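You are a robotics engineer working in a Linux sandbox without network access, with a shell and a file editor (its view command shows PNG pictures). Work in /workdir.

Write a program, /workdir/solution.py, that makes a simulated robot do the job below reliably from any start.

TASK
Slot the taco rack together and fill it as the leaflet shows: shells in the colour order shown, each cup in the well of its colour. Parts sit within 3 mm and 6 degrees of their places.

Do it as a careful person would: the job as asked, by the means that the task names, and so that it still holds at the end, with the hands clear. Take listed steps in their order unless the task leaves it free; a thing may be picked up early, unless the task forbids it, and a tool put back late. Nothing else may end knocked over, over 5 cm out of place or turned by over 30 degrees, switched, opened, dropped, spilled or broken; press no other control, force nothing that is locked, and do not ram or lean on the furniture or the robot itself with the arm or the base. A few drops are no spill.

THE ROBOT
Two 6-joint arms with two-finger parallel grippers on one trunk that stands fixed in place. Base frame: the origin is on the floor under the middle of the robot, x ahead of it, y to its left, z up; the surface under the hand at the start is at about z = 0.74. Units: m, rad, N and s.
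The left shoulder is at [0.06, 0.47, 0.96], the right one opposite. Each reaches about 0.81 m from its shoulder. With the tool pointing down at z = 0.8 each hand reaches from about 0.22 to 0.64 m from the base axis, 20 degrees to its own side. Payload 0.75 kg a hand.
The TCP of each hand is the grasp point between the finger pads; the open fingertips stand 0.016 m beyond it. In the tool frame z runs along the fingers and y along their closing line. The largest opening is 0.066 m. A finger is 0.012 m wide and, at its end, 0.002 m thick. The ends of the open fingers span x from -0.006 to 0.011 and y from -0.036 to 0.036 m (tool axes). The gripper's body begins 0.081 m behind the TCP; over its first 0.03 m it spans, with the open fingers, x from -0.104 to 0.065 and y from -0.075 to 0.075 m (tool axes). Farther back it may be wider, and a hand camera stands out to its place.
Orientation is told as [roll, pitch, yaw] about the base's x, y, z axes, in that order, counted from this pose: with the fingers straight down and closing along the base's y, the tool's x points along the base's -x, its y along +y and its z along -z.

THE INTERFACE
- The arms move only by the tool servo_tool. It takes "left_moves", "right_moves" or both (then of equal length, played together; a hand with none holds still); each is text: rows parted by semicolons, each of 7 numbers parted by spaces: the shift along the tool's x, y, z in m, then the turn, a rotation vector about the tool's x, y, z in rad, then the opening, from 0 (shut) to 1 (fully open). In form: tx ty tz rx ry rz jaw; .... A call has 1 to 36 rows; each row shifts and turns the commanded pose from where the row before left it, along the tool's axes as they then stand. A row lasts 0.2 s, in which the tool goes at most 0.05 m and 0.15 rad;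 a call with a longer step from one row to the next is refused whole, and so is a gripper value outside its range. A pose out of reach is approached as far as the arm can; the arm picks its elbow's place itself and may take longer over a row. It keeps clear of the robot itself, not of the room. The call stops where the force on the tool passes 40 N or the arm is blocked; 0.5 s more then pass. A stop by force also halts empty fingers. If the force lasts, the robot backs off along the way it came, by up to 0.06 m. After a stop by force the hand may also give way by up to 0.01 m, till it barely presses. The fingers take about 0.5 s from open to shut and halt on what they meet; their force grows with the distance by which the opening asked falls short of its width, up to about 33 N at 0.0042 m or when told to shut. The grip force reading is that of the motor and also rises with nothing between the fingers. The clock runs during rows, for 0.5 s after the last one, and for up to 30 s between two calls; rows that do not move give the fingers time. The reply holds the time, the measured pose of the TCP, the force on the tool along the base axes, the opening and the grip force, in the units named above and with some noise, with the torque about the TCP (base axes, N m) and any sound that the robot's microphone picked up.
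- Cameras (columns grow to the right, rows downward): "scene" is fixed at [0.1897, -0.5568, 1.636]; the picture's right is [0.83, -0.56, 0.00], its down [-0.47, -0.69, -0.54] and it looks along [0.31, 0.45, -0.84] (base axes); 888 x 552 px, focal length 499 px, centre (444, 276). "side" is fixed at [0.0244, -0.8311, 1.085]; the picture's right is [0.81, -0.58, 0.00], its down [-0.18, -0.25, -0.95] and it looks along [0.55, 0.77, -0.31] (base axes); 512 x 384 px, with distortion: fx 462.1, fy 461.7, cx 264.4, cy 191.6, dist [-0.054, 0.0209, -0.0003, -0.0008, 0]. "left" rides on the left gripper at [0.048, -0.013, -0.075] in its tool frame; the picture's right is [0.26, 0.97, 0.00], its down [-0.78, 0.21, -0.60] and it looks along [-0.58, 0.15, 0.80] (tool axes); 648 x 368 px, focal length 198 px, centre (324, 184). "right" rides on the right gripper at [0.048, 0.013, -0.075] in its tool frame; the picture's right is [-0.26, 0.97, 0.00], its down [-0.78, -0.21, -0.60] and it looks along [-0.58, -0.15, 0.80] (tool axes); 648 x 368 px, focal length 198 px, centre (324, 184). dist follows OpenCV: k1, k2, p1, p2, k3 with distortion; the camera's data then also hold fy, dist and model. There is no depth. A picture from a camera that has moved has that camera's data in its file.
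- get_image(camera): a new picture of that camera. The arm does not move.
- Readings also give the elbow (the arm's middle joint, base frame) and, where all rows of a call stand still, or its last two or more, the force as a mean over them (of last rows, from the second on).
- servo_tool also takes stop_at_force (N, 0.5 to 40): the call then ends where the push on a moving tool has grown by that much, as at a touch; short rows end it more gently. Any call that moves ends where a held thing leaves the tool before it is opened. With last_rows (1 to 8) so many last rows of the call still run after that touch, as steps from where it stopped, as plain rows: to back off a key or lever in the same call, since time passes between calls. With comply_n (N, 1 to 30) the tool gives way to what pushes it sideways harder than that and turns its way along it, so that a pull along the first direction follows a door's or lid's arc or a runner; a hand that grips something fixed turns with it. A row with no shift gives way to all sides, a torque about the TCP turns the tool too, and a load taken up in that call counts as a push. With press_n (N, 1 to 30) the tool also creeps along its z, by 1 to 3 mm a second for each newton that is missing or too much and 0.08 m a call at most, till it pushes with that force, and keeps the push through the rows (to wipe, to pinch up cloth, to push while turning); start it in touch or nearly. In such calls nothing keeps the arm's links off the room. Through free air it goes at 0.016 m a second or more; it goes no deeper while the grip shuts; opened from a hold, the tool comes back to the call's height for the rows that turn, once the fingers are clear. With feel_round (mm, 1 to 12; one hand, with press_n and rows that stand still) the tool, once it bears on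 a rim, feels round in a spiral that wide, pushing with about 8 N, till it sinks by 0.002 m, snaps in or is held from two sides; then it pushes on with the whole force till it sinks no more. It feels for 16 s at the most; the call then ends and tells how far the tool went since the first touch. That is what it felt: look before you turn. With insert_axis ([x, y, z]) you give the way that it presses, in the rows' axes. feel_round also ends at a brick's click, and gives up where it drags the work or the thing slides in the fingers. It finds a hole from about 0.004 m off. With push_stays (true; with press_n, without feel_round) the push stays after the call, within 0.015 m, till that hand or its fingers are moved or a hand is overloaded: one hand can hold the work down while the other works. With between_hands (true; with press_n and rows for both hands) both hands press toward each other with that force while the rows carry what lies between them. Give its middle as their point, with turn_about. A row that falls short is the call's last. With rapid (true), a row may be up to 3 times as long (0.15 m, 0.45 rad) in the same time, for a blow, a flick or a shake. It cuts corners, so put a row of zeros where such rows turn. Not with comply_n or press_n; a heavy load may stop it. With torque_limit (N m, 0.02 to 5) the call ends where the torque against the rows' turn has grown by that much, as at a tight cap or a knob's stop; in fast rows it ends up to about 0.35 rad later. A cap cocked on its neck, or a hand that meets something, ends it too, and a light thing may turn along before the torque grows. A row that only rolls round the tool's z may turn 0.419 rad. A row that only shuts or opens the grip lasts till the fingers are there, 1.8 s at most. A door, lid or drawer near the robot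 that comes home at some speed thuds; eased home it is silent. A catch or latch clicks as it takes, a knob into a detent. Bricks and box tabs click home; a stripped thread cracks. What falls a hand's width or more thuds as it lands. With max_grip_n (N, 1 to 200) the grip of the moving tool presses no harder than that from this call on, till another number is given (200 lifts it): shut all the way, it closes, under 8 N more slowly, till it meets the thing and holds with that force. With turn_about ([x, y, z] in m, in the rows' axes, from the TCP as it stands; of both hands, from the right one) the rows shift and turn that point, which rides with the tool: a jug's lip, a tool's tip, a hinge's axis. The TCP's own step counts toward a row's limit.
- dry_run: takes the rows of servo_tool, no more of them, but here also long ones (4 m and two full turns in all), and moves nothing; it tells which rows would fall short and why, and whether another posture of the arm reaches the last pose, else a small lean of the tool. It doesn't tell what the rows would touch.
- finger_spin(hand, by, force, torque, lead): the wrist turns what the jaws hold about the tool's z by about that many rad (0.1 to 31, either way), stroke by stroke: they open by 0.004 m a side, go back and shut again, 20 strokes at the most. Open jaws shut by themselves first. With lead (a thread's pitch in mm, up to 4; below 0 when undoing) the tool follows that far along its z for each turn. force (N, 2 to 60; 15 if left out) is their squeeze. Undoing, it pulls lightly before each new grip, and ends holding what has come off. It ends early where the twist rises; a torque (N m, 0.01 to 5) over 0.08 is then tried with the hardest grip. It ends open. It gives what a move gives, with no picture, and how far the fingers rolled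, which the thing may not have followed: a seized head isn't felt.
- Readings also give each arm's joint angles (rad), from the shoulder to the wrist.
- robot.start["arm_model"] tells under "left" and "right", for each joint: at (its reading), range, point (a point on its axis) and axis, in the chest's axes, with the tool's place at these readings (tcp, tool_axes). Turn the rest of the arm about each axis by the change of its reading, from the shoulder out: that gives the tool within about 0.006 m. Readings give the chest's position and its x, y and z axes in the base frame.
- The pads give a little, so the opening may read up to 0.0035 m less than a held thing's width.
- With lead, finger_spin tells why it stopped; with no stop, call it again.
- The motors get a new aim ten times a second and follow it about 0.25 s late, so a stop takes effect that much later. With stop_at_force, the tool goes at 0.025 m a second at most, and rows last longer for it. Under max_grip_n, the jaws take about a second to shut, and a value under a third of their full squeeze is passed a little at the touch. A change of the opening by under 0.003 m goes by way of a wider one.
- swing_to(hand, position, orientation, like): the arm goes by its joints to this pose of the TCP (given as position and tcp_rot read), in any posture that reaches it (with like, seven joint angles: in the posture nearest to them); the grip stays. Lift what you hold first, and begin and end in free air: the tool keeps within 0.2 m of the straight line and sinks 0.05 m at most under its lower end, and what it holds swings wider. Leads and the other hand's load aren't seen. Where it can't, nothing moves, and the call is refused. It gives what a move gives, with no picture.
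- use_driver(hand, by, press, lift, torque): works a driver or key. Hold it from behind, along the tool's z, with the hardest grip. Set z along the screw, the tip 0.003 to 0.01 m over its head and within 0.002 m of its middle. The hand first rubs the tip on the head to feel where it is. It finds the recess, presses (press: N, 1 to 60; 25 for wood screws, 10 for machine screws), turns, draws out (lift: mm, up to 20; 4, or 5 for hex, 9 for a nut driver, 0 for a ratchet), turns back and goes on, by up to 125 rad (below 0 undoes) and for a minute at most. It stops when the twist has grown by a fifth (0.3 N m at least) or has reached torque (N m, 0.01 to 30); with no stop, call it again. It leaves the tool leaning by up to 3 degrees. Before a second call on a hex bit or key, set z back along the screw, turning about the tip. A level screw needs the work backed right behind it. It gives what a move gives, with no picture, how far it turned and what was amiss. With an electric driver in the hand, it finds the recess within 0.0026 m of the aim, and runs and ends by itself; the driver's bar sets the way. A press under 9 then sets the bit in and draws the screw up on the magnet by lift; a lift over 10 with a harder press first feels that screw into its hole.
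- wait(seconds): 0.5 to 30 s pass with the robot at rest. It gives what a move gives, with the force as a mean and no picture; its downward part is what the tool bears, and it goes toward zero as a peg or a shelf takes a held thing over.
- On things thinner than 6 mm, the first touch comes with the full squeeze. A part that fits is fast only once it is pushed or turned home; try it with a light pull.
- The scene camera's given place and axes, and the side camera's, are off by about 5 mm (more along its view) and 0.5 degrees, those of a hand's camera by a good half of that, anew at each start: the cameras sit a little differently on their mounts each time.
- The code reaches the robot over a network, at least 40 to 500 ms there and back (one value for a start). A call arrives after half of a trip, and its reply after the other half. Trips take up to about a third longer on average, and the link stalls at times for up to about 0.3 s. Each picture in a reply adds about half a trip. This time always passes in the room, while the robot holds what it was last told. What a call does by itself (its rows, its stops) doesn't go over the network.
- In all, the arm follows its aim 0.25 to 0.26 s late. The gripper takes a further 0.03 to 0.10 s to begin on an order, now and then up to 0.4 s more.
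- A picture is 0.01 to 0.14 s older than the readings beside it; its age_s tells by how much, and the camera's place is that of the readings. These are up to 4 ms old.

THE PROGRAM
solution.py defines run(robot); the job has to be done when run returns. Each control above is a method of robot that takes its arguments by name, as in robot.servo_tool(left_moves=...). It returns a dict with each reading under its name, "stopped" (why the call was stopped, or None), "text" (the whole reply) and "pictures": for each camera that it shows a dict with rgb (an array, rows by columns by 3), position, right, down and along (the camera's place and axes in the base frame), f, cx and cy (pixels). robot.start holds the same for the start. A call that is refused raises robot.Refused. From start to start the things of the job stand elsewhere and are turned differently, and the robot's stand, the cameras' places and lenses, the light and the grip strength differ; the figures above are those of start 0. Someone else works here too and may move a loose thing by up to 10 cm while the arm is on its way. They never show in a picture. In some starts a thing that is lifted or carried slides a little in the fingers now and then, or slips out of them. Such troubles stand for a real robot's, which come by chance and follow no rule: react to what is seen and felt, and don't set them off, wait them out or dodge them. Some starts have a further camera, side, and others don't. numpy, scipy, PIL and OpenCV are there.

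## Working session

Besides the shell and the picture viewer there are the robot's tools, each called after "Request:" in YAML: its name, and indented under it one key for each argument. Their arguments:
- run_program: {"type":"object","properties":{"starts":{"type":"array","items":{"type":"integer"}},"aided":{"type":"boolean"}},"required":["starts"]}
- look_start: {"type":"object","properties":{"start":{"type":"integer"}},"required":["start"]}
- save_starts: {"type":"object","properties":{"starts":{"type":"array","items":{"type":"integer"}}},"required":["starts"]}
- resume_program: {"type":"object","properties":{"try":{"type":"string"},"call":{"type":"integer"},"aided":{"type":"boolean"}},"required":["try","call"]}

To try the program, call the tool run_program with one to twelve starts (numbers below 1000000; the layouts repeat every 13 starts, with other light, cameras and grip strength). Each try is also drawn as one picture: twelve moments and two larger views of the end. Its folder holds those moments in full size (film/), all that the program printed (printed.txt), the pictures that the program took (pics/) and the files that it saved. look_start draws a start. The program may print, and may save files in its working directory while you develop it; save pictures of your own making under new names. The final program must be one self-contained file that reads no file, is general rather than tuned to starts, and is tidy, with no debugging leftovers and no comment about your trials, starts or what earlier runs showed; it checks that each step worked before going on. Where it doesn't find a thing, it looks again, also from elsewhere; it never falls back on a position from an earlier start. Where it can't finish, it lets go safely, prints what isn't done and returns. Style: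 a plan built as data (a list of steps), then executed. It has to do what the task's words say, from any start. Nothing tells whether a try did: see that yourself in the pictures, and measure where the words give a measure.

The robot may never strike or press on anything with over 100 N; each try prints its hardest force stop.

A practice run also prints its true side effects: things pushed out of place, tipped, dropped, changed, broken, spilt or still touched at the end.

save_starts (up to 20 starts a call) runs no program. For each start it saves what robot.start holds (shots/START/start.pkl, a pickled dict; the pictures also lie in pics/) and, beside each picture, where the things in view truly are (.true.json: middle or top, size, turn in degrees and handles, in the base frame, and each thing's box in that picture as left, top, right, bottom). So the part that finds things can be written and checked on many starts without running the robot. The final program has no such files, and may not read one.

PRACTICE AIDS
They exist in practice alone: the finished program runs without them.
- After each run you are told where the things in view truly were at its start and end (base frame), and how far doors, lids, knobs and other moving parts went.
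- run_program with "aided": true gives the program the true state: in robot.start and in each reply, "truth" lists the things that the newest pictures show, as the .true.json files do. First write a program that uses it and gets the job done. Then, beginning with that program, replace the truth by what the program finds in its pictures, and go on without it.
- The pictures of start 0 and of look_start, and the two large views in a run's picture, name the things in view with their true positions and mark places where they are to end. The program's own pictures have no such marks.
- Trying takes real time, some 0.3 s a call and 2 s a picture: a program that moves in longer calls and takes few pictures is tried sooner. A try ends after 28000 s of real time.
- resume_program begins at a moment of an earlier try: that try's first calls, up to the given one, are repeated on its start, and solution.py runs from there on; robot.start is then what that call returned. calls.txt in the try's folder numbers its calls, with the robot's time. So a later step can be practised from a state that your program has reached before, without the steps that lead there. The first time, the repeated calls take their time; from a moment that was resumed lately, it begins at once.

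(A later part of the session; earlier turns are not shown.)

```bash
cd /workdir/dev; cat src/f_things.py; cat src/g_plan.py
```

```text
# ---------------------------------------------------------------- the things, and how each is held and set in

TIP = np.array([3, 0, 14.5]) * MM
STANDING = frame(Z * TABLE)
SHELL_JAWS, CRADLE = 0.045, 0.0322
HALF_TURNS = flat(0, 0, 0, np.array([0, np.pi]))

# tool: where the hand goes to take the thing; held: where it is once the thing has settled between the pads
Grips = namedtuple('Grips', 'tool held cost')
# way: poses of a part in its seat's frame; gate: the height that it must have sunk below at their end
Stage = namedtuple('Stage', 'way gate')
# way: poses of the tool in a shell's frame; jaws, closed: the opening before and on the way; after: where the shell ends
Tug = namedtuple('Tug', 'way jaws closed after')


@dataclass(eq=False)
class Kind:
    name: str
    shape: Shape
    key: tuple  # a colour, and a point that shows it
    twins: np.ndarray  # the turns that leave it looking the same
    grips: Grips = None
    jaws: float = OPEN  # the opening to take it with
    release: float = OPEN  # the opening to let it go with
    widths: tuple = (0, 0)  # between which the opening reads while it is held
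    hover: np.ndarray = None  # where it is lined up, in its seat's frame
    stages: tuple = ()
    stands: bool = False  # whether it may be put down on the table
    cradle: float = 0.0  # the opening at which it hangs between the fingers, if it must not be squeezed
    play: tuple = (2, 0.6, 2, 1.2, 3, 0.8)  # how far it may be off in the fingers, in mm and degrees on its own axes
    leeway: float = 4 * MM  # how far off it may seem once it has sunk into a seat, most of which leave it no play
    reach: int = 3  # within how many pixels of where they should be its edges are first sought

    def __post_init__(self):
        self.points = spread_over(self.shape, max(0.015, self.shape.radius / 8))
        self.sole = self.shape.corners[self.shape.corners[:, 2] < 0.1 * MM]
        self.middle = (self.shape.corners.min(0) + self.shape.corners.max(0)) / 2

    def height(self, pose):
        """How high its sole is at a pose: at the highest, or in the middle if it hangs free to level itself."""
        return pose[2, 3] if self.cradle else carry(pose, self.sole)[:, 2].max()


@dataclass(eq=False)
class Seat:
    name: str
    kind: Kind
    place: np.ndarray  # in the board's frame


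class Thing:
    """A thing whose place is told in the frame of its bearer: another thing, an arm, or (None) the room."""

    def __init__(self, kind, place=frame((9, 0, TABLE)), bearer=None):
        self.kind, self.place, self.bearer, self.lost = kind, place, bearer, bearer is None

    @property
    def pose(self):
        return self.place if self.bearer is None else self.bearer.pose @ self.place

    @property
    def body(self):
        return self.kind.shape, self.pose

    @property
    def root(self):
        return self.bearer.root if isinstance(self.bearer, Thing) else self

    def put(self, pose, bearer):
        self.place, self.bearer = pose if bearer is None else inverse(bearer.pose) @ pose, bearer


def level(pose):
    return flat(*pose[:2, 3], TABLE, yaw_of(pose))


def pinch(point, tilt, heading=0.0):
    """The tool's pose with its fingertips at a point, closing across the heading."""
    return pointing(point, heading, tilt) @ frame(-TIP)


def squared(place):
    """A held thing's place in the tool frame, put midway between the pads and parallel to them."""
    across = place[:3, 1]
    return frame(place[:3, 3] * (1, 0, 1), turn(np.cross(across, Y * np.sign(across[1]))) @ place[:3, :3])


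def collect(choices):
    return Grips(*map(np.array, zip(*choices)))


def plate_grips():
    return collect((pinch((0, 0, 0.026), tilt * DEG),) * 2 + (((tilt - 10) / 30) ** 2,) for tilt in range(-20, 41, 10))


def cup_grips():
    return collect((pointing((0, 0, 0.033), 0, tilt * DEG),) * 2 + (((tilt - 10) / 25) ** 2,) for tilt in range(0, 41, 10))


def cradling(tilt, along=0.0):
    """A shell is brittle. The fingers close loosely round it, and as they rise its flared rims lodge between them."""
    rims = np.array([-8.8 if tilt else 2.5, 0, -2]) * MM
    held = pointing((along, 0, 0.061 - 7 * along ** 2), 0, tilt * DEG) @ frame(-rims)
    return raised(held, -15 * MM), held


def shell_grips():
    return collect((*cradling(tilt), (tilt / 18) ** 2) for tilt in (0, 12, 24, 35, 42, 48))


def shell_tugs():
    """Ways to bring a far shell nearer: one open finger swings it round by its end, or it is drawn along the table."""
    for end, wall, skew, tilt in itertools.product(HALF_TURNS, (1, -1), (0, 20, 40), (20, 33, 45)):
        heading = wall * skew * DEG
        tool = flat(-0.068, wall * 0.010, 0.008, heading) @ pinch((0.012, wall * (0.009 - OPEN / 2), 0), tilt * DEG)
        stroke = about(Z, heading / 3) @ Y * -wall * 0.055
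        swung = flat(0.05, 0, 0, wall * 22 * DEG) @ frame(X * -0.05)
        yield Tug(end @ frame(np.outer((0, 0.5, 1, 0.85), stroke)) @ tool, OPEN, OPEN, end @ swung @ end)
    for end, tilt in itertools.product(HALF_TURNS, (35, 42, 48)):
        way = frame([(0, 0, 0), (0, 0, 0.02), (-0.06, 0, 0.02), (-0.06, 0, 0.003)]) @ cradling(tilt, -0.02)[0]
        yield Tug(end @ way, SHELL_JAWS, CRADLE, end @ frame(X * -0.06) @ end)


def board_pinches():
    """(tool, opening, cost) of the pinches on the web between the wells and on the walls round them."""
    walls = [(0.1285, 0, 0, 0.050, 0.5)]
    for side in (1, -1):
        walls += [(0.1613, 0.035 * side, np.pi / 2, 0.040, 1), (0.1285, 0.066 * side, 0, 0.038, 1)]
    for (x, y, heading, jaws, cost), flip, tilt in itertools.product(walls, (0, np.pi), np.array([-15, 0, 15, 30, 40]) * DEG):
        point = carry(flat(x, y, 10 * MM + 5 * MM * abs(np.sin(tilt)), heading + flip), X * 3 * MM * np.tan(tilt))
        yield pinch(point, tilt, heading=heading + flip), jaws, cost + (tilt / 0.5) ** 2


def over(height, across=0.0, lean=0.0):
    """A pose near a seat, in mm and degrees."""
    return frame((0, across * MM, height * MM), about(X, -lean * DEG))


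def shell_kind(tone):
    return Kind(f'{tone} shell', make_shell(tone), (tone, (0, 0, 0.03)), HALF_TURNS, shell_grips(), SHELL_JAWS, 0.038,
                (CRADLE - 1.6 * MM, CRADLE + 1.4 * MM), over(38), (Stage([over(9)], 0.016), Stage([over(-4)], 0.004)),
                stands=True, cradle=CRADLE, play=(3, 0.8, 4, 2, 4, 1.5), leeway=2.5 * MM, reach=7)


def cup_kind(tone, glaze):
    return Kind(f'{tone} cup', make_cup(glaze), (tone, (0, 0, 0.035)), flat(0, 0, 0, np.arange(24) * 15 * DEG), cup_grips(),
                OPEN, 0.064, (0.044, 0.060), over(16), (Stage([over(-4)], 0.0045),), stands=True)


BOARD_KIND = Kind('board', BOARD, ('red', (*WELLS['red'], 0.015)), SAME[None])
HOLDER_KIND = Kind('holder', HOLDER, ('orange', (0, -0.0175, 0.04)), SAME[None])
LEAFLET_KIND = Kind('leaflet', LEAFLET, ('paper', (0.066, 0, 0.13)), SAME[None])
TURNTABLE_KIND = Kind('turntable', TURNTABLE, ('wood', (0, 0.088, 0.014)), SAME[None])
# A foot comes down leaning, with one edge in its slot, and is pushed to the slot's far side before it is set upright.
FOOT_KIND = Kind('cross foot', FOOT, ('orange', (0, 0, 0.02)), HALF_TURNS, plate_grips(), 0.022, 0.018, (0.002, 0.008),
                 over(14, -1.8, 4), (Stage([over(4, -1.8, 4), over(3, 3.2, 4), over(0, 1.5), over(-5)], 0.0038),))
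RAIL_KIND = Kind('notched rail', RAIL, ('teal', (0, 0, 0.01)), HALF_TURNS, plate_grips(), 0.022, 0.018, (0.002, 0.008),
                 over(42), (Stage([over(23)], 0.030), Stage([over(5)], 0.011), Stage([over(-4)], 0.004)))
YELLOW_SHELL, PURPLE_SHELL = shell_kind('yellow'), shell_kind('purple')
RED_CUP, GREEN_CUP = cup_kind('red', 'salsa'), cup_kind('green', 'green')
BOARD_PINCHES = list(board_pinches())
SHELL_TUGS = list(shell_tugs())

HOLDER_STOCK = [(FOOT_KIND, -0.0525), (FOOT_KIND, -0.0175), (RAIL_KIND, 0.0175), (RAIL_KIND, 0.0525)]
LOOSE_STOCK = [YELLOW_SHELL, YELLOW_SHELL, PURPLE_SHELL, PURPLE_SHELL, RED_CUP, GREEN_CUP]

# The leaflet's steps, as places in the board's frame. Bays count from the end without wells.
SEATS = [
    Seat('the outer cross foot', FOOT_KIND, flat(SLOTS[0], 0, 0.011, np.pi / 2)),
    Seat('the inner cross foot', FOOT_KIND, flat(SLOTS[1], 0, 0.011, np.pi / 2)),
    Seat('the first rail', RAIL_KIND, flat(-0.036, -0.0304, 0.018, 0)),
    Seat('the second rail', RAIL_KIND, flat(-0.036, 0.0304, 0.018, 0)),
    Seat('a yellow shell in bay 1', YELLOW_SHELL, flat(-0.111, 0, 0.032, np.pi / 2)),
    Seat('a yellow shell in bay 3', YELLOW_SHELL, flat(-0.011, 0, 0.032, np.pi / 2)),
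    Seat('a purple shell in bay 2', PURPLE_SHELL, flat(-0.061, 0, 0.032, np.pi / 2)),
    Seat('a purple shell in bay 4', PURPLE_SHELL, flat(0.039, 0, 0.032, np.pi / 2)),
    Seat('the red cup', RED_CUP, flat(*WELLS['red'], 0.009, 0)),
    Seat('the green cup', GREEN_CUP, flat(*WELLS['green'], 0.009, 0)),
]
RACK_SEATS, FILLING_SEATS = SEATS[:4], SEATS[4:]


def seat_for(thing):
    return next(seat for seat in SEATS if seat.kind is thing.kind)


def misplacement(kind, place, seat_place):
    """How far a part's middle is from its seat's, and by what angle it is turned from it."""
    off = inverse(seat_place) @ place
    angle = lean_of(off) if len(kind.twins) > 2 else min(norm(turn_of((off @ twin)[:3, :3])) for twin in kind.twins)
    return norm(carry(off, kind.middle) - kind.middle), angle


# ---------------------------------------------------------------- planning

PALM_FLOOR = (Shape(prism(oblong(2, 3), TABLE, TABLE + 0.02)), SAME)
PARKING_COST = 5.0
REGRIP_COST = 3.0
HAUL_COST = 9.0
HAUL_STEPS = 14

Choice = namedtuple('Choice', 'cost side grip tool')
Haul = namedtuple('Haul', 'cost way side pinch steps in_the_way')


def nearness(tools, jaws, bodies):
    """The cost of how near the hand comes to the bodies at tool poses."""
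    return (crowding(clearance(carry(tools, finger_points(jaws)), bodies), 0, 6 * MM)
            + crowding(clearance(carry(tools, PALM_POINTS), [*bodies, PALM_FLOOR]), 6 * MM, 22 * MM))


def awkwardness(side, tools, jaws=OPEN, bodies=()):
    """The cost of working at tool poses: the arm's strain there and just above, and the hand's nearness to the bodies."""
    every = tools.reshape(-1, 4, 4)
    costs = np.zeros(len(every))
    for batch in batches(np.arange(len(every)), 3000):
        costs[batch] = strain(side, every[batch])
        able = batch[np.isfinite(costs[batch])]
        costs[able] += strain(side, raised(every[able], 0.05)) / 3
        if bodies:
            costs[able] += nearness(every[able], jaws, bodies)
    return costs.reshape(tools.shape[:-2])


def taking(side, kind, poses, bodies=()):
    """The cost of taking a thing at poses, for each twin and grip."""
    tools = poses[..., None, None, :, :] @ (kind.twins[:, None] @ kind.grips.tool)
    return awkwardness(side, tools, kind.jaws, bodies) + kind.grips.cost


def leaving(side, kind, poses, bodies=(), neighbours=()):
    """The least cost of leaving a thing at poses, for each grip; neighbours are bodies in the thing's own frame.

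    It weighs more than taking, as the hand needs room to make up for how the thing sits in it.
    """
    grips = kind.twins[:, None] @ kind.grips.held
    costs = awkwardness(side, poses[..., None, None, :, :] @ grips, kind.release, bodies)
    if neighbours:
        costs += nearness(STANDING @ grips, kind.release, [(shape, STANDING @ place) for shape, place in neighbours])
    return 1.5 * costs.min(-2)


def best_carry(kind, start, end, bodies):
    """The arm and the grip that best take a thing from one pose to another."""
    choices = []
    for side in SHOULDERS:
        costs = taking(side, kind, start, bodies) + leaving(side, kind, end, bodies)
        twin, grip = np.unravel_index(costs.argmin(), costs.shape)
        choices.append(Choice(costs.min(), side, grip, kind.twins[twin] @ kind.grips.tool[grip]))
    return min(choices, key=lambda choice: choice.cost)


def handiness(thing, pose, bodies=()):
    """The least cost of taking a thing at a pose."""
    return min(taking(side, thing.kind, pose, bodies).min() for side in SHOULDERS)


def best_stopover(kind, start, end, poses, bodies):
    """(cost, pose) of the best of the poses to put a thing down at on its way; it may change hands there.

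    With no end given, it is only to be out of the way and easy to take again.
    """
    fetching = {side: taking(side, kind, start, bodies).min(0) for side in SHOULDERS}
    setting = {side: leaving(side, kind, end, bodies) if end is not None else 0 for side in SHOULDERS}

    def costs(poses, bodies):
        return (np.min([(fetching[side] + leaving(side, kind, poses, bodies)).min(-1) for side in SHOULDERS], 0)
                + np.min([(taking(side, kind, poses, bodies).min(-2) + setting[side]).min(-1) for side in SHOULDERS], 0)
                + 5 * np.linalg.norm(poses[:, :3, 3] - start[:3, 3], axis=1))

    hopes, best = costs(poses, ()), (np.inf, None)
    for batch in np.array_split(np.argsort(hopes), len(poses) // 12 + 1)[:20]:
        if not len(batch) or hopes[batch[0]] >= best[0]:
            break
        best = cheapest([best, *zip(costs(poses[batch], bodies), poses[batch])])
    return best


def remoteness(kind, pose):
    """How far the nearer arm must stretch to take a thing with the fingers tilted most."""
    tools = pose @ kind.twins @ kind.grips.tool[-1]
    return min(np.linalg.norm(wrist_of(side, tools), axis=-1).min() for side in SHOULDERS)


def best_tug(thing, bodies):
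    """(cost, side, tug) of the tug that best brings a shell toward where it can be taken."""
    kind, pose, options = thing.kind, thing.pose, []
    for side, tug in itertools.product(SHOULDERS, SHELL_TUGS):
        after = pose @ tug.after
        cost = awkwardness(side, pose @ tug.way, tug.jaws, bodies).max() / 2
        if np.isfinite(cost):
            gain = remoteness(kind, pose) - remoteness(kind, after)
            cost += min(handiness(thing, after, bodies), 50 - gain / 0.002 if gain > 0.003 else np.inf)
            cost += crowding(clearance(carry(after, kind.points), bodies[len(FURNITURE):]), 3 * MM, 0.025)
        options.append((cost, side, tug))
    return cheapest(options)


def building_effort(stations, seats, things, bodies=()):
    """The cost of filling the seats with the board at each station; the worse of two like parts counts."""
    total = np.zeros(len(stations))
    for seat in seats:
        able, kind, costs = np.isfinite(total), seat.kind, []
        rack = [(other.kind.shape, inverse(seat.place) @ other.place) for other in SEATS[:SEATS.index(seat)]]
        setting = {side: leaving(side, kind, stations[able] @ seat.place, bodies, rack) for side in SHOULDERS}
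        for thing in (thing for thing in things if thing.kind is kind):
            nearer = min(SHOULDERS, key=lambda side: norm(thing.pose[:3, 3] - SHOULDERS[side]))
            fetching = {side: taking(side, kind, thing.pose).min(0) for side in SHOULDERS}
            if kind.stands:
                by_stopover = min(handiness(thing, thing.pose), 20) + PARKING_COST + 2 + kind.grips.cost
                fetching = {side: np.minimum(fetching[side], by_stopover + PARKING_COST * (side != nearer)) for side in SHOULDERS}
            costs.append(np.min([(fetching[side] + setting[side]).min(-1) for side in SHOULDERS], 0))
        total[able] += np.max(costs, 0)
    return total


def room_round_board(poses, points):
    """How far the points stay from the board's outline, for each pose of the board."""
    views, points = inverse(poses).reshape(-1, 4, 4), np.c_[points, np.ones(len(points))].T
    rooms = np.zeros(len(views))
    for batch in batches(np.arange(len(views)), 300):
        rooms[batch] = np.maximum(*(abs(views[batch, axis] @ points) - BOARD_SIZE[axis] / 2 for axis in (0, 1))).min(1)
    return rooms.reshape(poses.shape[:-2])


def board_ways(start, stations):
    """Curved ways of the board to stations, and their costs: short ones on which it trails its wells are best."""
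    handle, rng = X * WELLS['red'][0], np.random.default_rng(0)
    first, last = carry(start, handle), carry(stations, [handle])
    bend = (first + last) / 2 + rng.normal(0, 0.06, last.shape) * (1, 1, 0)
    t = np.linspace(0, 1, HAUL_STEPS + 1)[:, None]
    points = (1 - t) ** 2 * first + 2 * t * (1 - t) * bend + t ** 2 * last
    yaws = yaw_of(start) + wrap(yaw_of(stations) - yaw_of(start))[:, None] * t.T ** rng.uniform(1, 2, (len(stations), 1))
    ways = frame(points, about(Z, yaws)) @ frame(-handle)
    skids = (inverse(ways[:, :-1]) @ ways[:, 1:])[..., 1, 3] - 0.06 * np.diff(yaws)
    return ways, 12 * np.linalg.norm(np.diff(points, axis=1), axis=2).sum(1) + 20 * abs(skids).sum(1) + np.ptp(yaws, axis=1)


def pinching(boards, riders, bodies=()):
    """The cost of pinching the board at poses, for each arm and pinch; riders are bodies in the board's frame."""
    pinches, jaws, own = map(np.array, zip(*BOARD_PINCHES))
    own = own + nearness(STANDING @ pinches, jaws.max(), [(shape, STANDING @ place) for shape, place in riders])
    return np.array([awkwardness(side, boards @ pinches[:, None], jaws.max(), bodies) for side in SHOULDERS]) + own[:, None]


def first_pull(way, bodies, riders, loose):
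    """(cost, side, pinch, steps, things that hinder it) of the first of the few easy pulls that take the board along a way."""
    costs, tools = pinching(way, riders, bodies), way @ np.array([pinch[0] for pinch in BOARD_PINCHES])[:, None]
    able, hindrance = np.isfinite(costs).any(0), np.zeros((len(loose), *tools.shape[:2]))
    for row, thing in zip(hindrance, loose):
        row[able] = np.minimum(nearness(tools[able], OPEN, [thing.body]), 2 * PARKING_COST)
    costs += hindrance.sum(0)
    rest = np.zeros(len(way))
    for start in range(len(way) - 2, -1, -1):
        pulls = np.maximum.accumulate(costs[..., start:], axis=2)[..., 1:] / 2 + REGRIP_COST + rest[start + 1:]
        rest[start], (side, pinch, last) = pulls.min(), np.unravel_index(pulls.argmin(), pulls.shape)
    hinder = hindrance[:, pinch, :last + 2].max(1) > PARKING_COST
    return rest[0], list(SHOULDERS)[side], BOARD_PINCHES[pinch], last + 1, list(itertools.compress(loose, hinder))


def best_stations(start, barriers, bodies, seats, later, parts, built):
    """The board's pose and the most promising others, with the cost of filling the seats there.

    To that comes what the later seats cost more than they need to, or else another haul with the built bodies aboard.
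    """
    spots = np.vstack([grid((0.26, 0.49), (-0.23, 0.24), 0.025), start[:2, 3] + grid((-0.03, 0.04), (-0.03, 0.04), 0.03)])
    stations = flat(*spots.T[..., None], TABLE, yaw_of(start) + np.arange(-170, 171, 10) * DEG).reshape(-1, 4, 4)
    for points in barriers:
        stations = stations[room_round_board(stations, points) > 0.02]
    stations = np.concatenate([start[None], stations])
    efforts, afterward = building_effort(stations, seats, parts), building_effort(stations, later, parts)
    able = np.isfinite(efforts)
    afterward -= min(afterward.min(), 1000)
    afterward[able] = np.minimum(afterward[able], HAUL_COST + np.minimum(pinching(stations[able], built).min((0, 1)), 100))
    ways = 10 * np.linalg.norm(stations[:, :3, 3] - start[:3, 3], axis=1) + 2 * abs(wrap(yaw_of(stations) - yaw_of(start)))
    chosen = [0] + [index for index in np.argsort(efforts + afterward + ways) if ways[index] > 0.2][:300]
    return stations[chosen], building_effort(stations[chosen], seats, parts, bodies) + afterward[chosen]


def plan_haul(board, seats, later, parts, things, worth):
    """The best way to slide the board to where the seats can be filled; None if that would not save a cost of worth."""
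    loose = [thing for thing in parts if thing.bearer is None and thing.kind.stands]
    fixed = [thing for thing in things if thing not in loose and thing.root is not board and not isinstance(thing.bearer, Arm)]
    riders = [(thing.kind.shape, thing.place) for thing in things if thing.bearer is board]
    bodies = FURNITURE + [thing.body for thing in fixed]
    barriers = [points[points[:, 2] < TABLE + 0.06] for points in (carry(thing.pose, thing.kind.points) for thing in fixed)]
    barriers.append(at_height(grid((TABLE_FRONT, TABLE_FRONT + MM), (-0.5, 0.5), 0.01), TABLE))
    start = level(board.pose)
    built = riders + [(seat.kind.shape, seat.place) for seat in seats]
    stations, efforts = best_stations(start, barriers, bodies, seats, later, parts, built)
    chosen = np.tile(np.arange(1, len(stations)), 10)
    ways, costs = board_ways(start, stations[chosen])
    costs += efforts[chosen]
    for points in barriers:
        rooms = room_round_board(ways, points)
        costs += crowding(rooms - np.minimum(rooms[:, :1] - 0.025, 0), 0.012, 0.025).max(1)
    swept = np.zeros((len(loose), len(ways)), bool)
    for row, thing in zip(swept, loose):
        rooms = room_round_board(ways, carry(thing.pose, thing.kind.points))
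        row[:] = rooms.min(1) < np.minimum(rooms[:, 0] - 3 * MM, 0.02)
    costs += PARKING_COST * swept.sum(0)
    best, to_beat = None, efforts[0] - worth
    for index in np.argsort(costs)[:150]:
        if costs[index] + REGRIP_COST >= to_beat:
            break
        cost, side, pinch, steps, hinder = first_pull(ways[index], bodies, riders, list(itertools.compress(loose, ~swept[:, index])))
        if costs[index] + cost < to_beat:
            to_beat = costs[index] + cost
            best = Haul(to_beat, ways[index], side, pinch, steps, hinder + list(itertools.compress(loose, swept[:, index])))
    return best


def viewpoints(arm, target, distances=(0.2, 0.24, 0.29), twists=(0,), elevations=(22, 32, 45, 60), sights=(12,)):
    """Tool poses from which the hand's camera sees a point, at the sight's angle over the line of the fingers."""
    away = target - SHOULDERS[arm.side]
    return np.array([pointing(target, np.arctan2(away[1], away[0]) + swing * DEG, (90 - elevation - sight) * DEG)
                     @ frame(rotation=about(Z, twist * DEG)) @ frame(-arm.mount[:3, 3] - distance * about(Y, -sight * DEG) @ Z)
                     for swing, elevation, distance, twist, sight
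                     in itertools.product(range(-60, 61, 20), elevations, distances, twists, sights)])


def hand_points(width):
    return np.vstack([finger_points(width), PALM_POINTS])


def clear_way(side, start, end, points, bodies, routes, margin=0.022):
    """The lowest way between two tool poses that keeps the points, which ride with the tool, clear; or None."""
    for height, router in itertools.product(np.arange(min(start[2, 3], end[2, 3]), TABLE + 0.36, 0.02), routes):
        ends = [within_reach(side, raised(pose, height - pose[2, 3])) if height > pose[2, 3] else pose for pose in (start, end)]
        middle = router(side, *ends)
        way = line(start, ends[0], 0.03) + middle + line(ends[1], end, 0.025)
        if (np.isfinite(strain(side, np.array(way), spare=1)).all() and smooth(side, way)
                and clearance(carry(np.array([ends[0]] + middle), points), bodies).min() > margin):
            return way
    return None
```

```bash
cd /workdir/dev; cat src/d_vision.py; cat src/e_arm.py
```

```text
# ---------------------------------------------------------------- pictures

TABLE_COLOUR = np.array([1.2, 1.0, 0.69])
# hue, its tolerance in degrees, and the saturations at which a tone begins and is certain
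TONES = {'red': (0, 14, 0.15, 0.3), 'green': (115, 45, 0.1, 0.25), 'yellow': (42, 10, 0.55, 0.68),
         'orange': (17, 10, 0.55, 0.7), 'brick': (9, 12, 0.46, 0.58), 'wood': (21, 9, 0.1, 0.2),
         'table': (37, 10, 0.1, 0.2)}


def ramp(value, low, high):
    return np.clip((value - low) / (high - low), 0, 1)


def lookup(image, pixels):
    """The image's values at pixel positions of any array shape."""
    grid = (pixels - 0.5).astype(np.float32).reshape(len(pixels), -1, 2)
    values = cv2.remap(image, grid, None, cv2.INTER_LINEAR, borderMode=cv2.BORDER_REPLICATE)
    return values.reshape(pixels.shape[:-1] + image.shape[2:])


def camera_pose(data):
    axes = np.array([data['right'], data['down'], data['along']]).T
    u, _, v = np.linalg.svd(axes)
    return frame(data['position'], u @ v)


class View:
    """A camera's pose and lens, and what may hide things from it."""

    def __init__(self, pose, f, centre, size, blockers=()):
        self.pose, self.f, self.centre, self.size, self.blockers = pose, f, centre, size, list(blockers)
        self.slack = np.zeros((6, 0))

    def tie_to(self, pose, slack):
        """Note that the view is placed by a body whose pose in it may be off by the slack."""
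        self.slack = passed_on(slack, pose, SAME)

    def slack_at(self, pose):
        return passed_on(self.slack, SAME, pose)

    def project(self, points):
        local = carry(inverse(self.pose), points)
        return self.centre + self.f * local[..., :2] / np.maximum(local[..., 2:], 0.01)

    def frames(self, pixels, margin=0):
        return ((pixels > margin) & (pixels < self.size - margin)).all(-1)

    def shows(self, points, others=()):
        inside = self.frames(self.project(points), 4) & ((points - self.pose[:3, 3]) @ self.pose[:3, 2] > 0.02)
        inside[inside] = ~hidden(self.pose[:3, 3], points[inside], self.blockers + list(others))
        return inside

    def range_to(self, pose):
        return norm(pose[:3, 3] - self.pose[:3, 3])


class Picture(View):
    """A view with its white-balanced picture."""

    def __init__(self, data, pose, gain=(1, 1, 1), blockers=()):
        rgb = np.asarray(data['rgb'])
        super().__init__(pose, data['f'], np.array([data['cx'], data['cy']]), np.array(rgb.shape[1::-1]), blockers)
        if 'dist' in data:
            lens = [np.array([[self.f, 0, data['cx']], [0, fy, data['cy']], [0, 0, 1]])
                    for fy in (data.get('fy', self.f), self.f)]
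            rgb = cv2.undistort(rgb, lens[0], np.asarray(data['dist'], float), None, lens[1])
        rgb = rgb.astype(np.float32) / 255
        burnt = ramp(rgb.max(2, keepdims=True), 0.88, 0.98)
        self.rgb = rgb * (burnt + (1 - burnt) * np.float32(gain))
        self.maps = {}

    def table_gain(self):
        """The white balance that gives the table top its known colour."""
        spots = at_height(grid((0.22, 0.62), (-0.5, 0.45), 0.01), TABLE)
        colours = lookup(self.rgb, self.project(spots[self.shows(spots)]))
        colours = colours[(colours[:, 0] > 1.2 * colours[:, 2]) & (colours[:, 1] > 0.2) & (colours.max(1) < 0.9)]
        if len(colours) < 50:
            return np.ones(3)
        return TABLE_COLOUR / np.median(colours / colours[:, 1:2], 0)

    def tone(self, name, blur=0):
        """How much each pixel is of the named colour, from 0 to 1."""
        if (name, blur) not in self.maps:
            self.maps[name, blur] = cv2.GaussianBlur(self.tone(name), (0, 0), blur) if blur else self.classify(name)
        return self.maps[name, blur]

    def classify(self, name):
        if 'planes' not in self.maps:
            smooth = cv2.GaussianBlur(self.rgb, (0, 0), 0.7)
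            self.maps['planes'] = cv2.split(smooth) + cv2.split(cv2.cvtColor(smooth, cv2.COLOR_RGB2HSV))
        red, green, blue, hue, saturation, value = self.maps['planes']
        if name == 'dark':
            around = cv2.morphologyEx(value, cv2.MORPH_CLOSE, np.ones((17, 17)))
            return ramp(1 - value / (around + 0.01), 0.15, 0.45)
        if name == 'grey':
            grey = ramp(abs(red - blue) / (red + green + blue + 0.1), 0.11, 0.06) * ramp(value, 0.7, 0.5)
            return np.maximum(grey, ramp(value / np.percentile(value, 85), 0.6, 0.45).astype(np.float32))
        if name == 'salsa':
            return np.maximum(self.tone('red'), self.tone('brick'))
        if name == 'paper':
            return ramp(saturation, 0.32, 0.22) * ramp(value / np.median(value), 0.5, 0.7)
        if name == 'teal':
            return ramp((green - red) / (green + 0.03), 0.02, 0.13) * ramp((blue - red) / (green + 0.03), -0.27, -0.12)
        if name == 'purple':
            return (ramp((blue - green) / (green + 0.03), -0.04, 0.05) * ramp((red - green) / (green + 0.03), 0, 0.1)
                    * ramp(red / (blue + 0.01), 1.5, 1.25))
        middle, tolerance, faint, full = TONES[name]
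        return (ramp(abs(wrap(hue - middle, 360)), 1.3 * tolerance, 0.7 * tolerance)
                * ramp(saturation, faint, full) * ramp(saturation * value, 0.02, 0.045)).astype(np.float32)


# ---------------------------------------------------------------- fitting shapes to pictures

GROWTH = (-0.3, 0.4)
SHAPE_ERROR = 0.8 * MM

Marks = namedtuple('Marks', 'point along out tone outline solid')
Fit = namedtuple('Fit', 'pose support count slack')


def visible_marks(picture, parts, pose, others=(), pitch=3.0):
    """The marks of a rigid group of parts, (shape, place in the group), that the picture should show."""
    bodies = [(shape, pose @ place) for shape, place in parts]
    found = []
    eye = picture.pose[:3, 3]
    for (shape, place), (_, body) in zip(parts, bodies):
        sight = carry(inverse(body), eye) - shape.point
        left, right = (sight * shape.left).sum(1) > 0, (sight * shape.right).sum(1) > 0
        index = np.flatnonzero((left != right) | (left & shape.crease))
        points = carry(body, shape.point[index])
        lengths = np.linalg.norm(picture.project(carry(body, shape.point[index] + shape.along[index]))
                                 - picture.project(points), axis=1)
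        keep = np.diff(np.floor(np.cumsum(np.minimum(lengths / pitch, 1))), prepend=0) > 0
        keep[keep] = picture.shows(points[keep], bodies + list(others))
        alike = [other for other in (*bodies, *others) if other[0].colour == shape.colour and other[1] is not body]
        if shape.colour and alike:
            keep[keep] = ~hidden(eye, 3 * carry(body, (shape.point + MM * shape.out)[index[keep]]) - 2 * eye, alike)
        index = index[keep]
        found.append((carry(place, shape.point[index]), unit(shape.along[index]) @ place[:3, :3].T,
                      shape.out[index] @ place[:3, :3].T, shape.tone[index],
                      (left != right)[index] | shape.painted[index], ~shape.painted[index]))
    return Marks(*(np.concatenate(column) for column in zip(*found)))


def cast(picture, marks, pose):
    """Where the marks fall in the picture, and their outward normals there."""
    pixels = picture.project(carry(pose, marks.point))
    along = unit(picture.project(carry(pose, marks.point + 0.2 * MM * marks.along)) - pixels)
    normals = along[:, ::-1] * [1, -1]
    out = picture.project(carry(pose, marks.point + 0.2 * MM * marks.out)) - pixels
    return pixels, normals * np.where((normals * out).sum(1, keepdims=True) < 0, -1, 1)


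def contrast(picture, marks, pixels, normals, reach):
    """How much more each outline mark has its colour just inside than just outside; pixels may hold many guesses."""
    scores = np.zeros(pixels.shape[:-1])
    for name in set(marks.tone[marks.outline]):
        chosen = marks.outline & (marks.tone == name)
        image, at, step = picture.tone(name, reach * 0.6), pixels[..., chosen, :], normals[chosen] * reach
        inner, outer = lookup(image, at - step), lookup(image, at + step)
        scores[..., chosen] = inner - outer if name != 'dark' else lookup(image, at) - lookup(image, at + 3 * step)
    return scores * picture.frames(pixels)


def search(picture, parts, pose, slack, others=(), rng=None, reaches=(6, 5, 4, 3, 2, 2, 1.5, 1.5)):
    """A rough fit by colour: guesses drawn within the slack close in on the best outline."""
    rng, slack = rng or np.random.default_rng(0), slack_of(slack @ slack.T)
    mean, spread = np.zeros(6), np.eye(6)
    for reach in reaches:
        here = nudged(pose, slack @ mean)
        marks = visible_marks(picture, parts, here, others, pitch=6.0)
        if marks.outline.sum() < 5:
            return here
        guesses = mean + rng.standard_normal((500, len(mean))) @ spread.T
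        steps = guesses @ slack.T
        offsets = marks.point @ pose[:3, :3].T
        angles = np.linalg.norm(steps[:, 3:], axis=1)[:, None, None] + 1e-9
        axes = steps[:, None, 3:] / angles
        swing = np.cross(axes, offsets)
        points = offsets + np.sin(angles) * swing + (1 - np.cos(angles)) * np.cross(axes, swing)
        pixels = picture.project(points + pose[:3, 3] + steps[:, None, :3])
        scores = contrast(picture, marks, pixels, cast(picture, marks, here)[1], reach).sum(1) / marks.outline.sum()
        best = guesses[np.argsort(0.004 * (guesses ** 2).sum(1) - scores)[:25]]
        mean = best[:10].mean(0)
        spread = np.linalg.cholesky(np.cov(best.T) * 1.2 + 0.15 * spread @ spread.T)
    return nudged(pose, slack @ mean)


def edge_offsets(picture, marks, pixels, normals, reach):
    """How far along its normal each mark's edge lies in the picture, and how clear it is."""
    offsets = np.arange(-reach - 2, reach + 2.1, 0.5)
    line = pixels[:, None] + normals[:, None] * offsets[:, None]
    across = normals[:, None, ::-1] * [1, -1]
    colour = sum(lookup(picture.rgb, line + across * k) for k in (-1, 0, 1)) / 3
    slope = colour[:, 2:] - colour[:, :-2]
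    shading = (slope * unit(colour[:, 1:-1] + 0.01)).sum(2)
    strength = np.sqrt(np.maximum(6 * (slope ** 2).sum(2) - 5.8 * shading ** 2, 0))
    strength /= colour.mean((1, 2))[:, None] + 0.1
    favour = np.ones_like(strength)
    for name in set(marks.tone[marks.outline]):
        chosen = marks.outline & (marks.tone == name)
        tone = lookup(picture.tone(name), line[chosen])
        drop = np.pad(tone[:, :-6] - tone[:, 6:], ((0, 0), (2, 2)), 'edge')
        favour[chosen] = (0.3 + ramp(drop, -0.1, 0.6)) * ((shading[chosen] > 0) if name == 'dark' else drop > -0.2)
    peaks = (strength[:, 1:-1] >= strength[:, :-2]) & (strength[:, 1:-1] > strength[:, 2:])
    score = (np.sqrt(strength) * favour)[:, 1:-1] * peaks * np.exp(-0.5 * (offsets[2:-2] / reach) ** 2)
    rows, best = np.arange(len(pixels)), score.argmax(1) + 1
    before, peak, after = (strength[rows, best + k] for k in (-1, 0, 1))
    shift = np.clip(0.25 * (before - after) / np.minimum(before - 2 * peak + after, -1e-6), -0.3, 0.3)
    return offsets[best + 1] + shift, ramp(peak, 0.015, 0.08) * np.minimum(favour[rows, best], 1) * peaks[rows, best - 1]


def coloured(picture, marks, pixels, normals):
    """Which marks have their colour close inside them."""
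    found = np.ones(len(pixels), bool)
    for name in set(marks.tone) - {'dark'}:
        chosen = marks.tone == name
        inside = pixels[chosen, None] - normals[chosen, None] * np.array([[1], [2.5], [5]])
        found[chosen] = lookup(picture.tone(name), inside).max(1) > 0.15
    return found


def leverage(view, marks, pose):
    """For each mark: how many pixels a step of the pose moves it across its edge, and how far it can be trusted.

    Blur and glare eat into a silhouette, so a seventh unknown tells by how many pixels it has grown.
    """
    pixels, normals = cast(view, marks, pose)
    points = carry(pose, marks.point)
    depths = (points - view.pose[:3, 3]) @ view.pose[:3, 2]
    pull = np.c_[normals * view.f, -(normals * (pixels - view.centre)).sum(1)] / depths[:, None]
    pull = pull @ view.pose[:3, :3].T
    trust = np.where(marks.outline, 1, 0.3) / (1 + (SHAPE_ERROR * np.linalg.norm(pull, axis=1)) ** 2 * marks.solid)
    return np.c_[pull, np.cross(points - pose[:3, 3], pull), marks.outline & marks.solid], trust


def stiffness_of(slack):
    """How firmly a prior holds the seven unknowns of a fit."""
    stiffness = np.eye(7) / GROWTH[1] ** 2
    stiffness[:6, :6] = np.linalg.inv(slack @ slack.T + 1e-10 * np.eye(6))
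    return stiffness


def refine(picture, parts, prior, slack, start=None, others=(), reaches=(5, 4, 3, 2, 2, 1.5)):
    """A fine fit to the picture's edges; the prior pose may be off by the columns of slack."""
    pose, growth, stiffness = prior if start is None else start, GROWTH[0], stiffness_of(slack)
    for reach in reaches:
        marks = visible_marks(picture, parts, pose, others)
        if len(marks.point) < 8:
            return Fit(pose, 0.0, 0, slack)
        slopes, sureness = leverage(picture, marks, pose)
        offsets, weights = edge_offsets(picture, marks, *cast(picture, marks, pose), reach)
        step, scale = np.r_[np.zeros(6), growth], max(0.5, reach / 3)
        for _ in range(4):
            trust = sureness * weights / (1 + ((offsets - slopes @ step) / scale) ** 2) ** 2
            normal = (slopes.T * trust) @ slopes + stiffness
            step = np.linalg.solve(normal, slopes.T @ (trust * offsets) + stiffness @ np.r_[gap(pose, prior), GROWTH[0]])
        pose, growth = nudged(pose, step[:6]), step[6]
    agrees = (abs(offsets - slopes @ step) < 1.0) & (weights > 0.2) & coloured(picture, marks, *cast(picture, marks, pose))
    agrees = agrees[marks.outline]
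    return Fit(pose, float(agrees.mean()) if len(agrees) else 0.0, int(agrees.sum()), slack_of(np.linalg.inv(normal)[:6, :6]))


def foresee(view, shape, pose, slack, others):
    """The fit that a picture of the view would give."""
    marks = visible_marks(view, [(shape, SAME)], pose, others, pitch=6.0)
    if len(marks.point) < 8:
        return Fit(pose, 0.0, 0, slack)
    slopes, trust = leverage(view, marks, pose)
    return Fit(pose, 1.0, len(trust), slack_of(np.linalg.inv((slopes.T * trust) @ slopes + stiffness_of(slack))[:6, :6]))


def weighed(view, prior, slack, fit):
    """A thing's own share of a fit, of which the rest is put down to the slack in the view's place."""
    spread, both = slack @ slack.T, np.c_[slack, view.slack_at(prior)]
    share = spread @ np.linalg.inv(both @ both.T + 1e-10 * np.eye(6))
    left = slack_of(spread - share @ spread + share @ fit.slack @ (share @ fit.slack).T)
    return fit._replace(pose=nudged(prior, share @ gap(prior, fit.pose)), slack=left)


def locate(picture, parts, prior, slack, others=(), reach=3):
    """The best of several fits near a prior pose: one from there, with a reach in pixels, and two from searches."""
    rng, reaches = np.random.default_rng(0), (3, 2.5, 2, 2, 1.5, 1.5)
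< truncated lines 286-350 >
...n a region, each in one of the rests (pose, yaw range)."""
    guesses = [guess for rest, period in rests for guess in rough_guesses(picture, parts, rest, period, key, region)]
    found, tried = [], []
    for score, pose in sorted(guesses, key=lambda guess: -guess[0]):
        if len(found) == most or score < 0.05:
            break
        if all(norm(pose[:3, 3] - other[:3, 3]) > 0.03 or abs(pose[:3, 2] @ other[:3, 2]) < 0.9 for other in tried):
            tried.append(pose)
            slack = freedom(pose, frame(pose[:3, 3]), [5 * MM, 5 * MM, 2 * MM, 0.3 * DEG, 0.3 * DEG, 5 * DEG])
            rough = search(picture, parts, pose, slack, others, reaches=(3, 2, 2, 1.5, 1.5))
            fit = refine(picture, parts, pose, slack, rough, others, reaches=(2, 2, 1.5))
            found.append((np.sqrt(fit.support * likeness(picture, parts, fit.pose, others)), fit.pose))
    return found


# ---------------------------------------------------------------- the arms

SHOULDERS = {'left': np.array([0.06, 0.47, 0.96]), 'right': np.array([0.06, -0.47, 0.96])}
UPPER_ARM, FOREARM, HAND, CRANK = 0.30585, 0.300, 0.1997, 0.1962
JOINT_LOW = np.array([-2.9, -1.7, 0.1, -2.1, 0.27, -2.85])
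JOINT_HIGH = np.array([2.9, 1.14, 3.0, 2.1, 2.12, 2.85])
JOINT_ROOM = np.array([0.2, 0.2, 0.1, 0.8, 0.33, 1.0])
REACH = 0.578
OPEN = 0.066
DOWN = np.diag([-1.0, 1.0, -1.0])
WIND_UP = np.array([5, 14, 8, 6, 6, 6]) * 1e-3
BIAS_LIMITS = np.array([0.015] * 3 + [0.03] * 3)
OFFSET_SIZES = np.array([0.02, 0.015, 0.015, 0.04, 0.04, 0.08])


class Trouble(Exception):
    """Something did not go as it should."""


def links_at(side, joints):
    """The poses of the upper arm, the forearm and the tool, each with z along it."""
    upper = frame(SHOULDERS[side], about(Z, joints[0]) @ about(Y, joints[1] + CRANK))
    fore = upper @ frame(Z * UPPER_ARM, about(Y, joints[2] - CRANK))
    hand = fore @ frame(Z * FOREARM, about(Z, joints[3]) @ about(Y, joints[4]) @ about(Z, joints[5]))
    return upper, fore, hand @ frame(Z * HAND)


def tool_at(side, joints):
    return links_at(side, joints)[2]


def wrist_of(side, tools):
    return tools[..., :3, 3] - HAND * tools[..., :3, 2] - SHOULDERS[side]


def joints_for(side, tools):
    x, y, z = np.moveaxis(wrist_of(side, tools), -1, 0)
    bend = np.arccos(np.clip((x * x + y * y + z * z - UPPER_ARM ** 2 - FOREARM ** 2) / (2 * UPPER_ARM * FOREARM), -1, 1))
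    swing = np.arctan2(y, x)
    lift = np.arctan2(np.hypot(x, y), z) - np.arctan2(FOREARM * np.sin(bend), UPPER_ARM + FOREARM * np.cos(bend))
    hand = about(Y, -lift - bend) @ about(Z, -swing) @ tools[..., :3, :3]
    return np.stack([swing, lift - CRANK, bend + CRANK, np.arctan2(hand[..., 1, 2], hand[..., 0, 2]),
                     np.arccos(np.clip(hand[..., 2, 2], -1, 1)), np.arctan2(hand[..., 2, 1], -hand[..., 2, 0])], -1)


def strain(side, tools, spare=0.0):
    """How awkward poses are for the arm; endless where it can't take them, even with the spare share of its margins."""
    stretch = np.linalg.norm(wrist_of(side, tools), axis=-1)
    costs, near = np.full(stretch.shape, np.inf), stretch < REACH + 0.01 * spare
    joints = joints_for(side, tools[near])
    rooms = np.minimum(joints - JOINT_LOW, JOINT_HIGH - joints)
    costs[near] = crowding(REACH - stretch[near], -0.01 * spare, 0.03) + crowding(rooms, -0.07 * spare, JOINT_ROOM).sum(-1)
    return costs


def smooth(side, poses):
    """Whether the arm can go through the poses with no joint having to jump."""
    return abs(np.diff(joints_for(side, np.array(poses)), axis=0)).max(initial=0) < 0.4


def within_reach(side, tool):
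    """The pose, drawn toward the shoulder as far as the arm's length asks."""
    wrist = wrist_of(side, tool)
    over = norm(wrist[:2]) - np.sqrt(max((REACH - MM) ** 2 - wrist[2] ** 2, 0))
    return frame(np.r_[-unit(wrist[:2]) * max(over, 0), 0]) @ tool


def lag(joints, way):
    """How far each joint's aim must lead it, against weight and friction, when it turns that way."""
    out = UPPER_ARM * np.sin(joints[1] + CRANK) + FOREARM * np.sin(joints[1] + joints[2])
    return (np.array([0, 1.5 - 43 * out, -4, 0, 0, 0]) + way * np.array([2, 2 + 27 * out, 6.7, 3.3, 3, 2])) * 1e-3


def pointing(position, heading, tilt=0.0):
    """A tool pose with the camera behind it, looking along the heading, and the fingers tilted that way."""
    return frame(position, about(Z, heading) @ about(Y, -tilt) @ DOWN)


def twist_and_lean(side, tool):
    """The tool's turn about the vertical, counted round from the arm's bearing, and its lean within that."""
    rotation = tool[:3, :3] @ DOWN
    wrist = wrist_of(side, tool)
    bearing = np.arctan2(wrist[1], wrist[0])
    twist = bearing + wrap(np.arctan2(rotation[1, 0] - rotation[0, 1], rotation[0, 0] + rotation[1, 1]) - bearing)
    return np.r_[twist, turn_of(about(Z, -twist) @ rotation)]


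def shares(count):
    """Shares of a way that start and end gently."""
    return (1 - np.cos(np.pi * np.arange(1, count + 1) / count)) / 2


def line(start, end, pace=0.02):
    """Poses on the straight way between two, with at most about pace metres from one to the next."""
    step = gap(start, end)
    count = int(np.ceil(1.5 * max(norm(step[:3]), 0.3 * norm(step[3:]), 1e-6) / pace))
    return [nudged(start, step * share) for share in shares(count)]


def steady_line(start, end, pace):
    """Poses on the straight way between two, evenly spaced."""
    step = gap(start, end)
    count = int(np.ceil(max(norm(step[:3]), 0.15 * norm(step[3:]), 1e-6) / pace))
    return [nudged(start, step * (index + 1) / count) for index in range(count)]


def route(side, start, end, pace=0.03):
    """Poses on a way that stays within reach and unwinds the wrist; what is upright at both ends stays so."""
    ends = np.array([np.r_[(wrist_of(side, tool) + SHOULDERS[side])[:2], tool[2, 3], twist_and_lean(side, tool)]
                     for tool in (start, end)])
    step = ends[1] - ends[0]
    length = max(norm(step[:3]), norm(end[:3, 3] - start[:3, 3]), 0.3 * norm(step[3:]), 1e-6)
    poses = []
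    for share in shares(int(np.ceil(1.5 * length / pace))):
        x, y, z, twist, *lean = ends[0] + step * share
        rotation = about(Z, twist) @ turn(lean) @ DOWN
        poses.append(within_reach(side, frame((x + HAND * rotation[0, 2], y + HAND * rotation[1, 2], z), rotation)))
    return poses


def joint_route(side, start, end, pace=0.08):
    """Poses on the way on which all joints turn evenly."""
    first, last = joints_for(side, np.array([start, end]))
    count = int(np.ceil(1.5 * max(*abs(last - first) * (1.6, 1.6, 1.2, 1, 1, 0.8), 1e-6) / pace))
    return [tool_at(side, first + (last - first) * share) for share in shares(count)]


def drawn_mount(side):
    s = 1 if side == 'left' else -1
    return camera_pose({'position': (0.0482, -0.0126 * s, -0.0745), 'right': (0.2560 * s, 0.9667, 0),
                        'down': (-0.7757, 0.2053 * s, -0.5968), 'along': (-0.5769, 0.1528 * s, 0.8024)})


class Arm:
    """One arm with its camera. Poses are true ones: the offsets of the joints' readings are allowed for."""

    def __init__(self, robot, side):
        self.robot, self.side, self.sign = robot, side, 1 if side == 'left' else -1
        self.offsets, self.bias, self.way = np.zeros(6), np.zeros(6), np.zeros(6)
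        self.mount, self.gain, self.jaw = drawn_mount(side), None, 1.0
        self.lens = Picture(robot.start['pictures'][side], SAME)
        self.read(robot.start)
        self.lose_track()

    def read(self, reply):
        roll, pitch, yaw = reply[self.side + '_tcp_rot']
        self.reading = frame(reply[self.side + '_position'], about(Z, yaw) @ about(Y, pitch) @ about(X, roll) @ DOWN)
        self.joints = joints_for(self.side, self.reading)
        self.width = reply[self.side + '_width']

    def lose_track(self):
        """Go on from the measured pose, where the robot's commanded pose isn't known."""
        self.aim, self.goal, self.passed, self.on_track = self.reading, self.pose, self.joints, False

    def swing(self, pose):
        """Go to a pose by the joints, through free air; the commanded pose is known again after that."""
        joints = joints_for(self.side, pose) - self.offsets
        aim = tool_at(self.side, joints + lag(joints, 0))
        orientation = Rotation.from_matrix(aim[:3, :3] @ DOWN).as_euler('xyz')
        posture = np.insert(joints * (-self.sign, 1, 1, -self.sign, 1, -self.sign), 2, 0)
        self.read(self.robot.swing_to(hand=self.side, position=aim[:3, 3].tolist(), orientation=orientation.tolist(),
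                                      like=posture.tolist()))
        self.aim, self.goal, self.passed, self.bias, self.on_track = aim, pose, joints, np.zeros(6), True

    @property
    def pose(self):
        return tool_at(self.side, self.joints + self.offsets)

    @property
    def bodies(self):
        upper, fore, tool = links_at(self.side, self.joints + self.offsets)
        return [(LINK, upper), (LINK, fore)] + hand_bodies(self.width, tool)

    def send(self, aims):
        """Command the poses, one a row, and take the readings after them."""
        rows, last = [], self.aim
        for aim in aims:
            step = gap(last, aim)
            count = int(np.ceil(max(norm(step[:3]) / 0.048, norm(step[3:]) / 0.145, 1e-9)))
            for _ in range(count):
                local = (step.reshape(2, 3) @ last[:3, :3]).ravel() / count
                last = nudged(last, step / count)
                rows.append((' '.join(f'{value:.6f}' for value in (*local, self.jaw)), last))
        for first in range(0, len(rows), 36):
            texts, poses = zip(*rows[first:first + 36])
            reply = self.robot.servo_tool(**{self.side + '_moves': ';'.join(texts)})
            self.read(reply)
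            self.aim = poses[-1]
            if reply['stopped'] or 'out of reach' in reply['text']:
                self.lose_track()
                raise Trouble(f'the {self.side} arm stopped: {reply["stopped"] or "out of reach"}')

    def follow(self, poses):
        """Go through the poses, leading each joint by its lag."""
        if np.isinf(strain(self.side, np.array(poses[-1:]), spare=1)).any() or not smooth(self.side, poses):
            raise Trouble(f'the {self.side} arm cannot reach there')
        aims = []
        for pose in poses:
            wanted = joints_for(self.side, nudged(pose, self.bias)) - self.offsets
            moves = abs(wanted - self.passed) > 1.5e-3
            self.way = np.where(moves, np.sign(wanted - self.passed), self.way)
            self.passed = np.where(moves, wanted, self.passed)
            aims.append(tool_at(self.side, wanted + lag(wanted, self.way)))
        self.goal = poses[-1]
        self.send(aims)

    def shift(self, pose, pace=0.02):
        self.follow(line(self.goal, pose, pace))

    def settle(self, pose, tolerance, tries=5):
        """Bring the hand within the tolerance of a pose in free air, each joint set to carry on downward."""
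        joints = joints_for(self.side, pose)
        wind_up = WIND_UP * np.where(joints_for(self.side, raised(pose, -0.01)) - joints < -1.5e-3, -1, 1)
        run_in = [tool_at(self.side, joints - wind_up * share) for share in (1, 1, 0.6, 0.3, 0.1, 0)]
        for attempt in range(tries):
            self.follow(line(self.goal, run_in[0], 0.012)[:-1] + run_in)
            miss = gap(self.pose, pose)
            if max(norm(miss[:3] * (1, 1, 0.4)), norm(miss[3:] * (0.05, 0.05, 0.12))) < tolerance * (1 + attempt / 5):
                return
            self.bias = np.clip(self.bias + (0.8 if attempt == 0 else 0.55) * miss, -BIAS_LIMITS, BIAS_LIMITS)

    def relax(self):
        """Stop pushing sideways on what the hand touches, and press down on it only lightly."""
        pose = raised(self.pose, -1.5 * MM)
        self.passed = joints_for(self.side, nudged(pose, self.bias)) - self.offsets
        self.follow([pose])

    def set_jaws(self, width, wait=True):
        self.jaw = float(np.clip(width / OPEN, 0, 1))
        if wait:
            self.send([self.aim] * 2)

    def view_from(self, tool):
        return View(tool @ self.mount, self.lens.f, self.lens.centre, self.lens.size, [*pair(FINGERS, OPEN, tool), TRUNK])

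    def look(self):
        reply = self.robot.get_image(camera=self.side)
        data, camera = reply['pictures'][self.side], self.pose @ self.mount
        blockers = [*pair(FINGERS, self.width, self.pose), TRUNK]
        if self.gain is None:
            self.gain = Picture(data, camera, blockers=blockers).table_gain()
        return Picture(data, camera, self.gain, blockers)

    def wobble(self, pose, scale=1.0):
        """How far a pose that this hand's camera sees may be off through the hand's own pose."""
        return freedom(pose, self.pose, [0.7 * MM] * 3 + [0.25 * DEG] * 3) * scale


def find_mount(side, pictures, widths):
    """Where a camera truly sits on its hand, from the fingers in its pictures; also the share of edges that agree."""
    drawn_at, fits = drawn_mount(side), []
    shifts = np.array(list(itertools.product(np.arange(-11, 11.1) * MM, repeat=3)))
    scores = -0.002 * (shifts ** 2).sum(1) / (3 * MM) ** 2
    for picture, width in zip(pictures, widths):
        picture.pose, picture.blockers = drawn_at, []
        marks = visible_marks(picture, pair(FINGER_EDGES, width), SAME, pitch=8.0)
        pixels, normals = picture.project(marks.point + shifts[:, None]), cast(picture, marks, SAME)[1]
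        scores += contrast(picture, marks, pixels, normals, 3).mean(1) / len(pictures)
    for shift in shifts[np.argsort(-scores)[:8]]:
        pose, rough, slack, supports = SAME, frame(shift), freedom(SAME, drawn_at, [3 * MM] * 3 + [0.25 * DEG] * 3), []
        for picture, width in zip(pictures, widths):
            fit = refine(picture, pair(FINGER_EDGES, width), pose, slack, rough)
            pose, rough, slack = fit.pose, fit.pose, fit.slack
            supports.append(fit.support)
        fits.append((inverse(pose) @ drawn_at, np.mean(supports)))
    return max(fits, key=lambda fit: fit[1])


def find_offsets(sightings, board):
    """The offsets of both arms' joint readings, the board's pose, and the misfit of each sighting of it.

    A sighting holds the side, the joint readings and the board's pose in the tool frame.
    """
    def unpack(values):
        offsets = dict(zip(SHOULDERS, values[:12].reshape(2, 6) * OFFSET_SIZES))
        return offsets, nudged(board, np.r_[values[12:14] * 12 * MM, 0, 0, 0, values[14] * 2 * DEG])

    def misfits(values):
        offsets, pose = unpack(values)
        return np.array([gap(tool_at(side, joints + offsets[side]), pose @ inverse(seen))
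                         for side, joints, seen in sightings]) / ([0.6 * MM] * 3 + [0.2 * DEG] * 3)

    values = least_squares(lambda v: np.r_[misfits(v).ravel(), v], np.zeros(15), loss='soft_l1').x
    return (*unpack(values), np.sqrt((misfits(values) ** 2).mean(1)))
```

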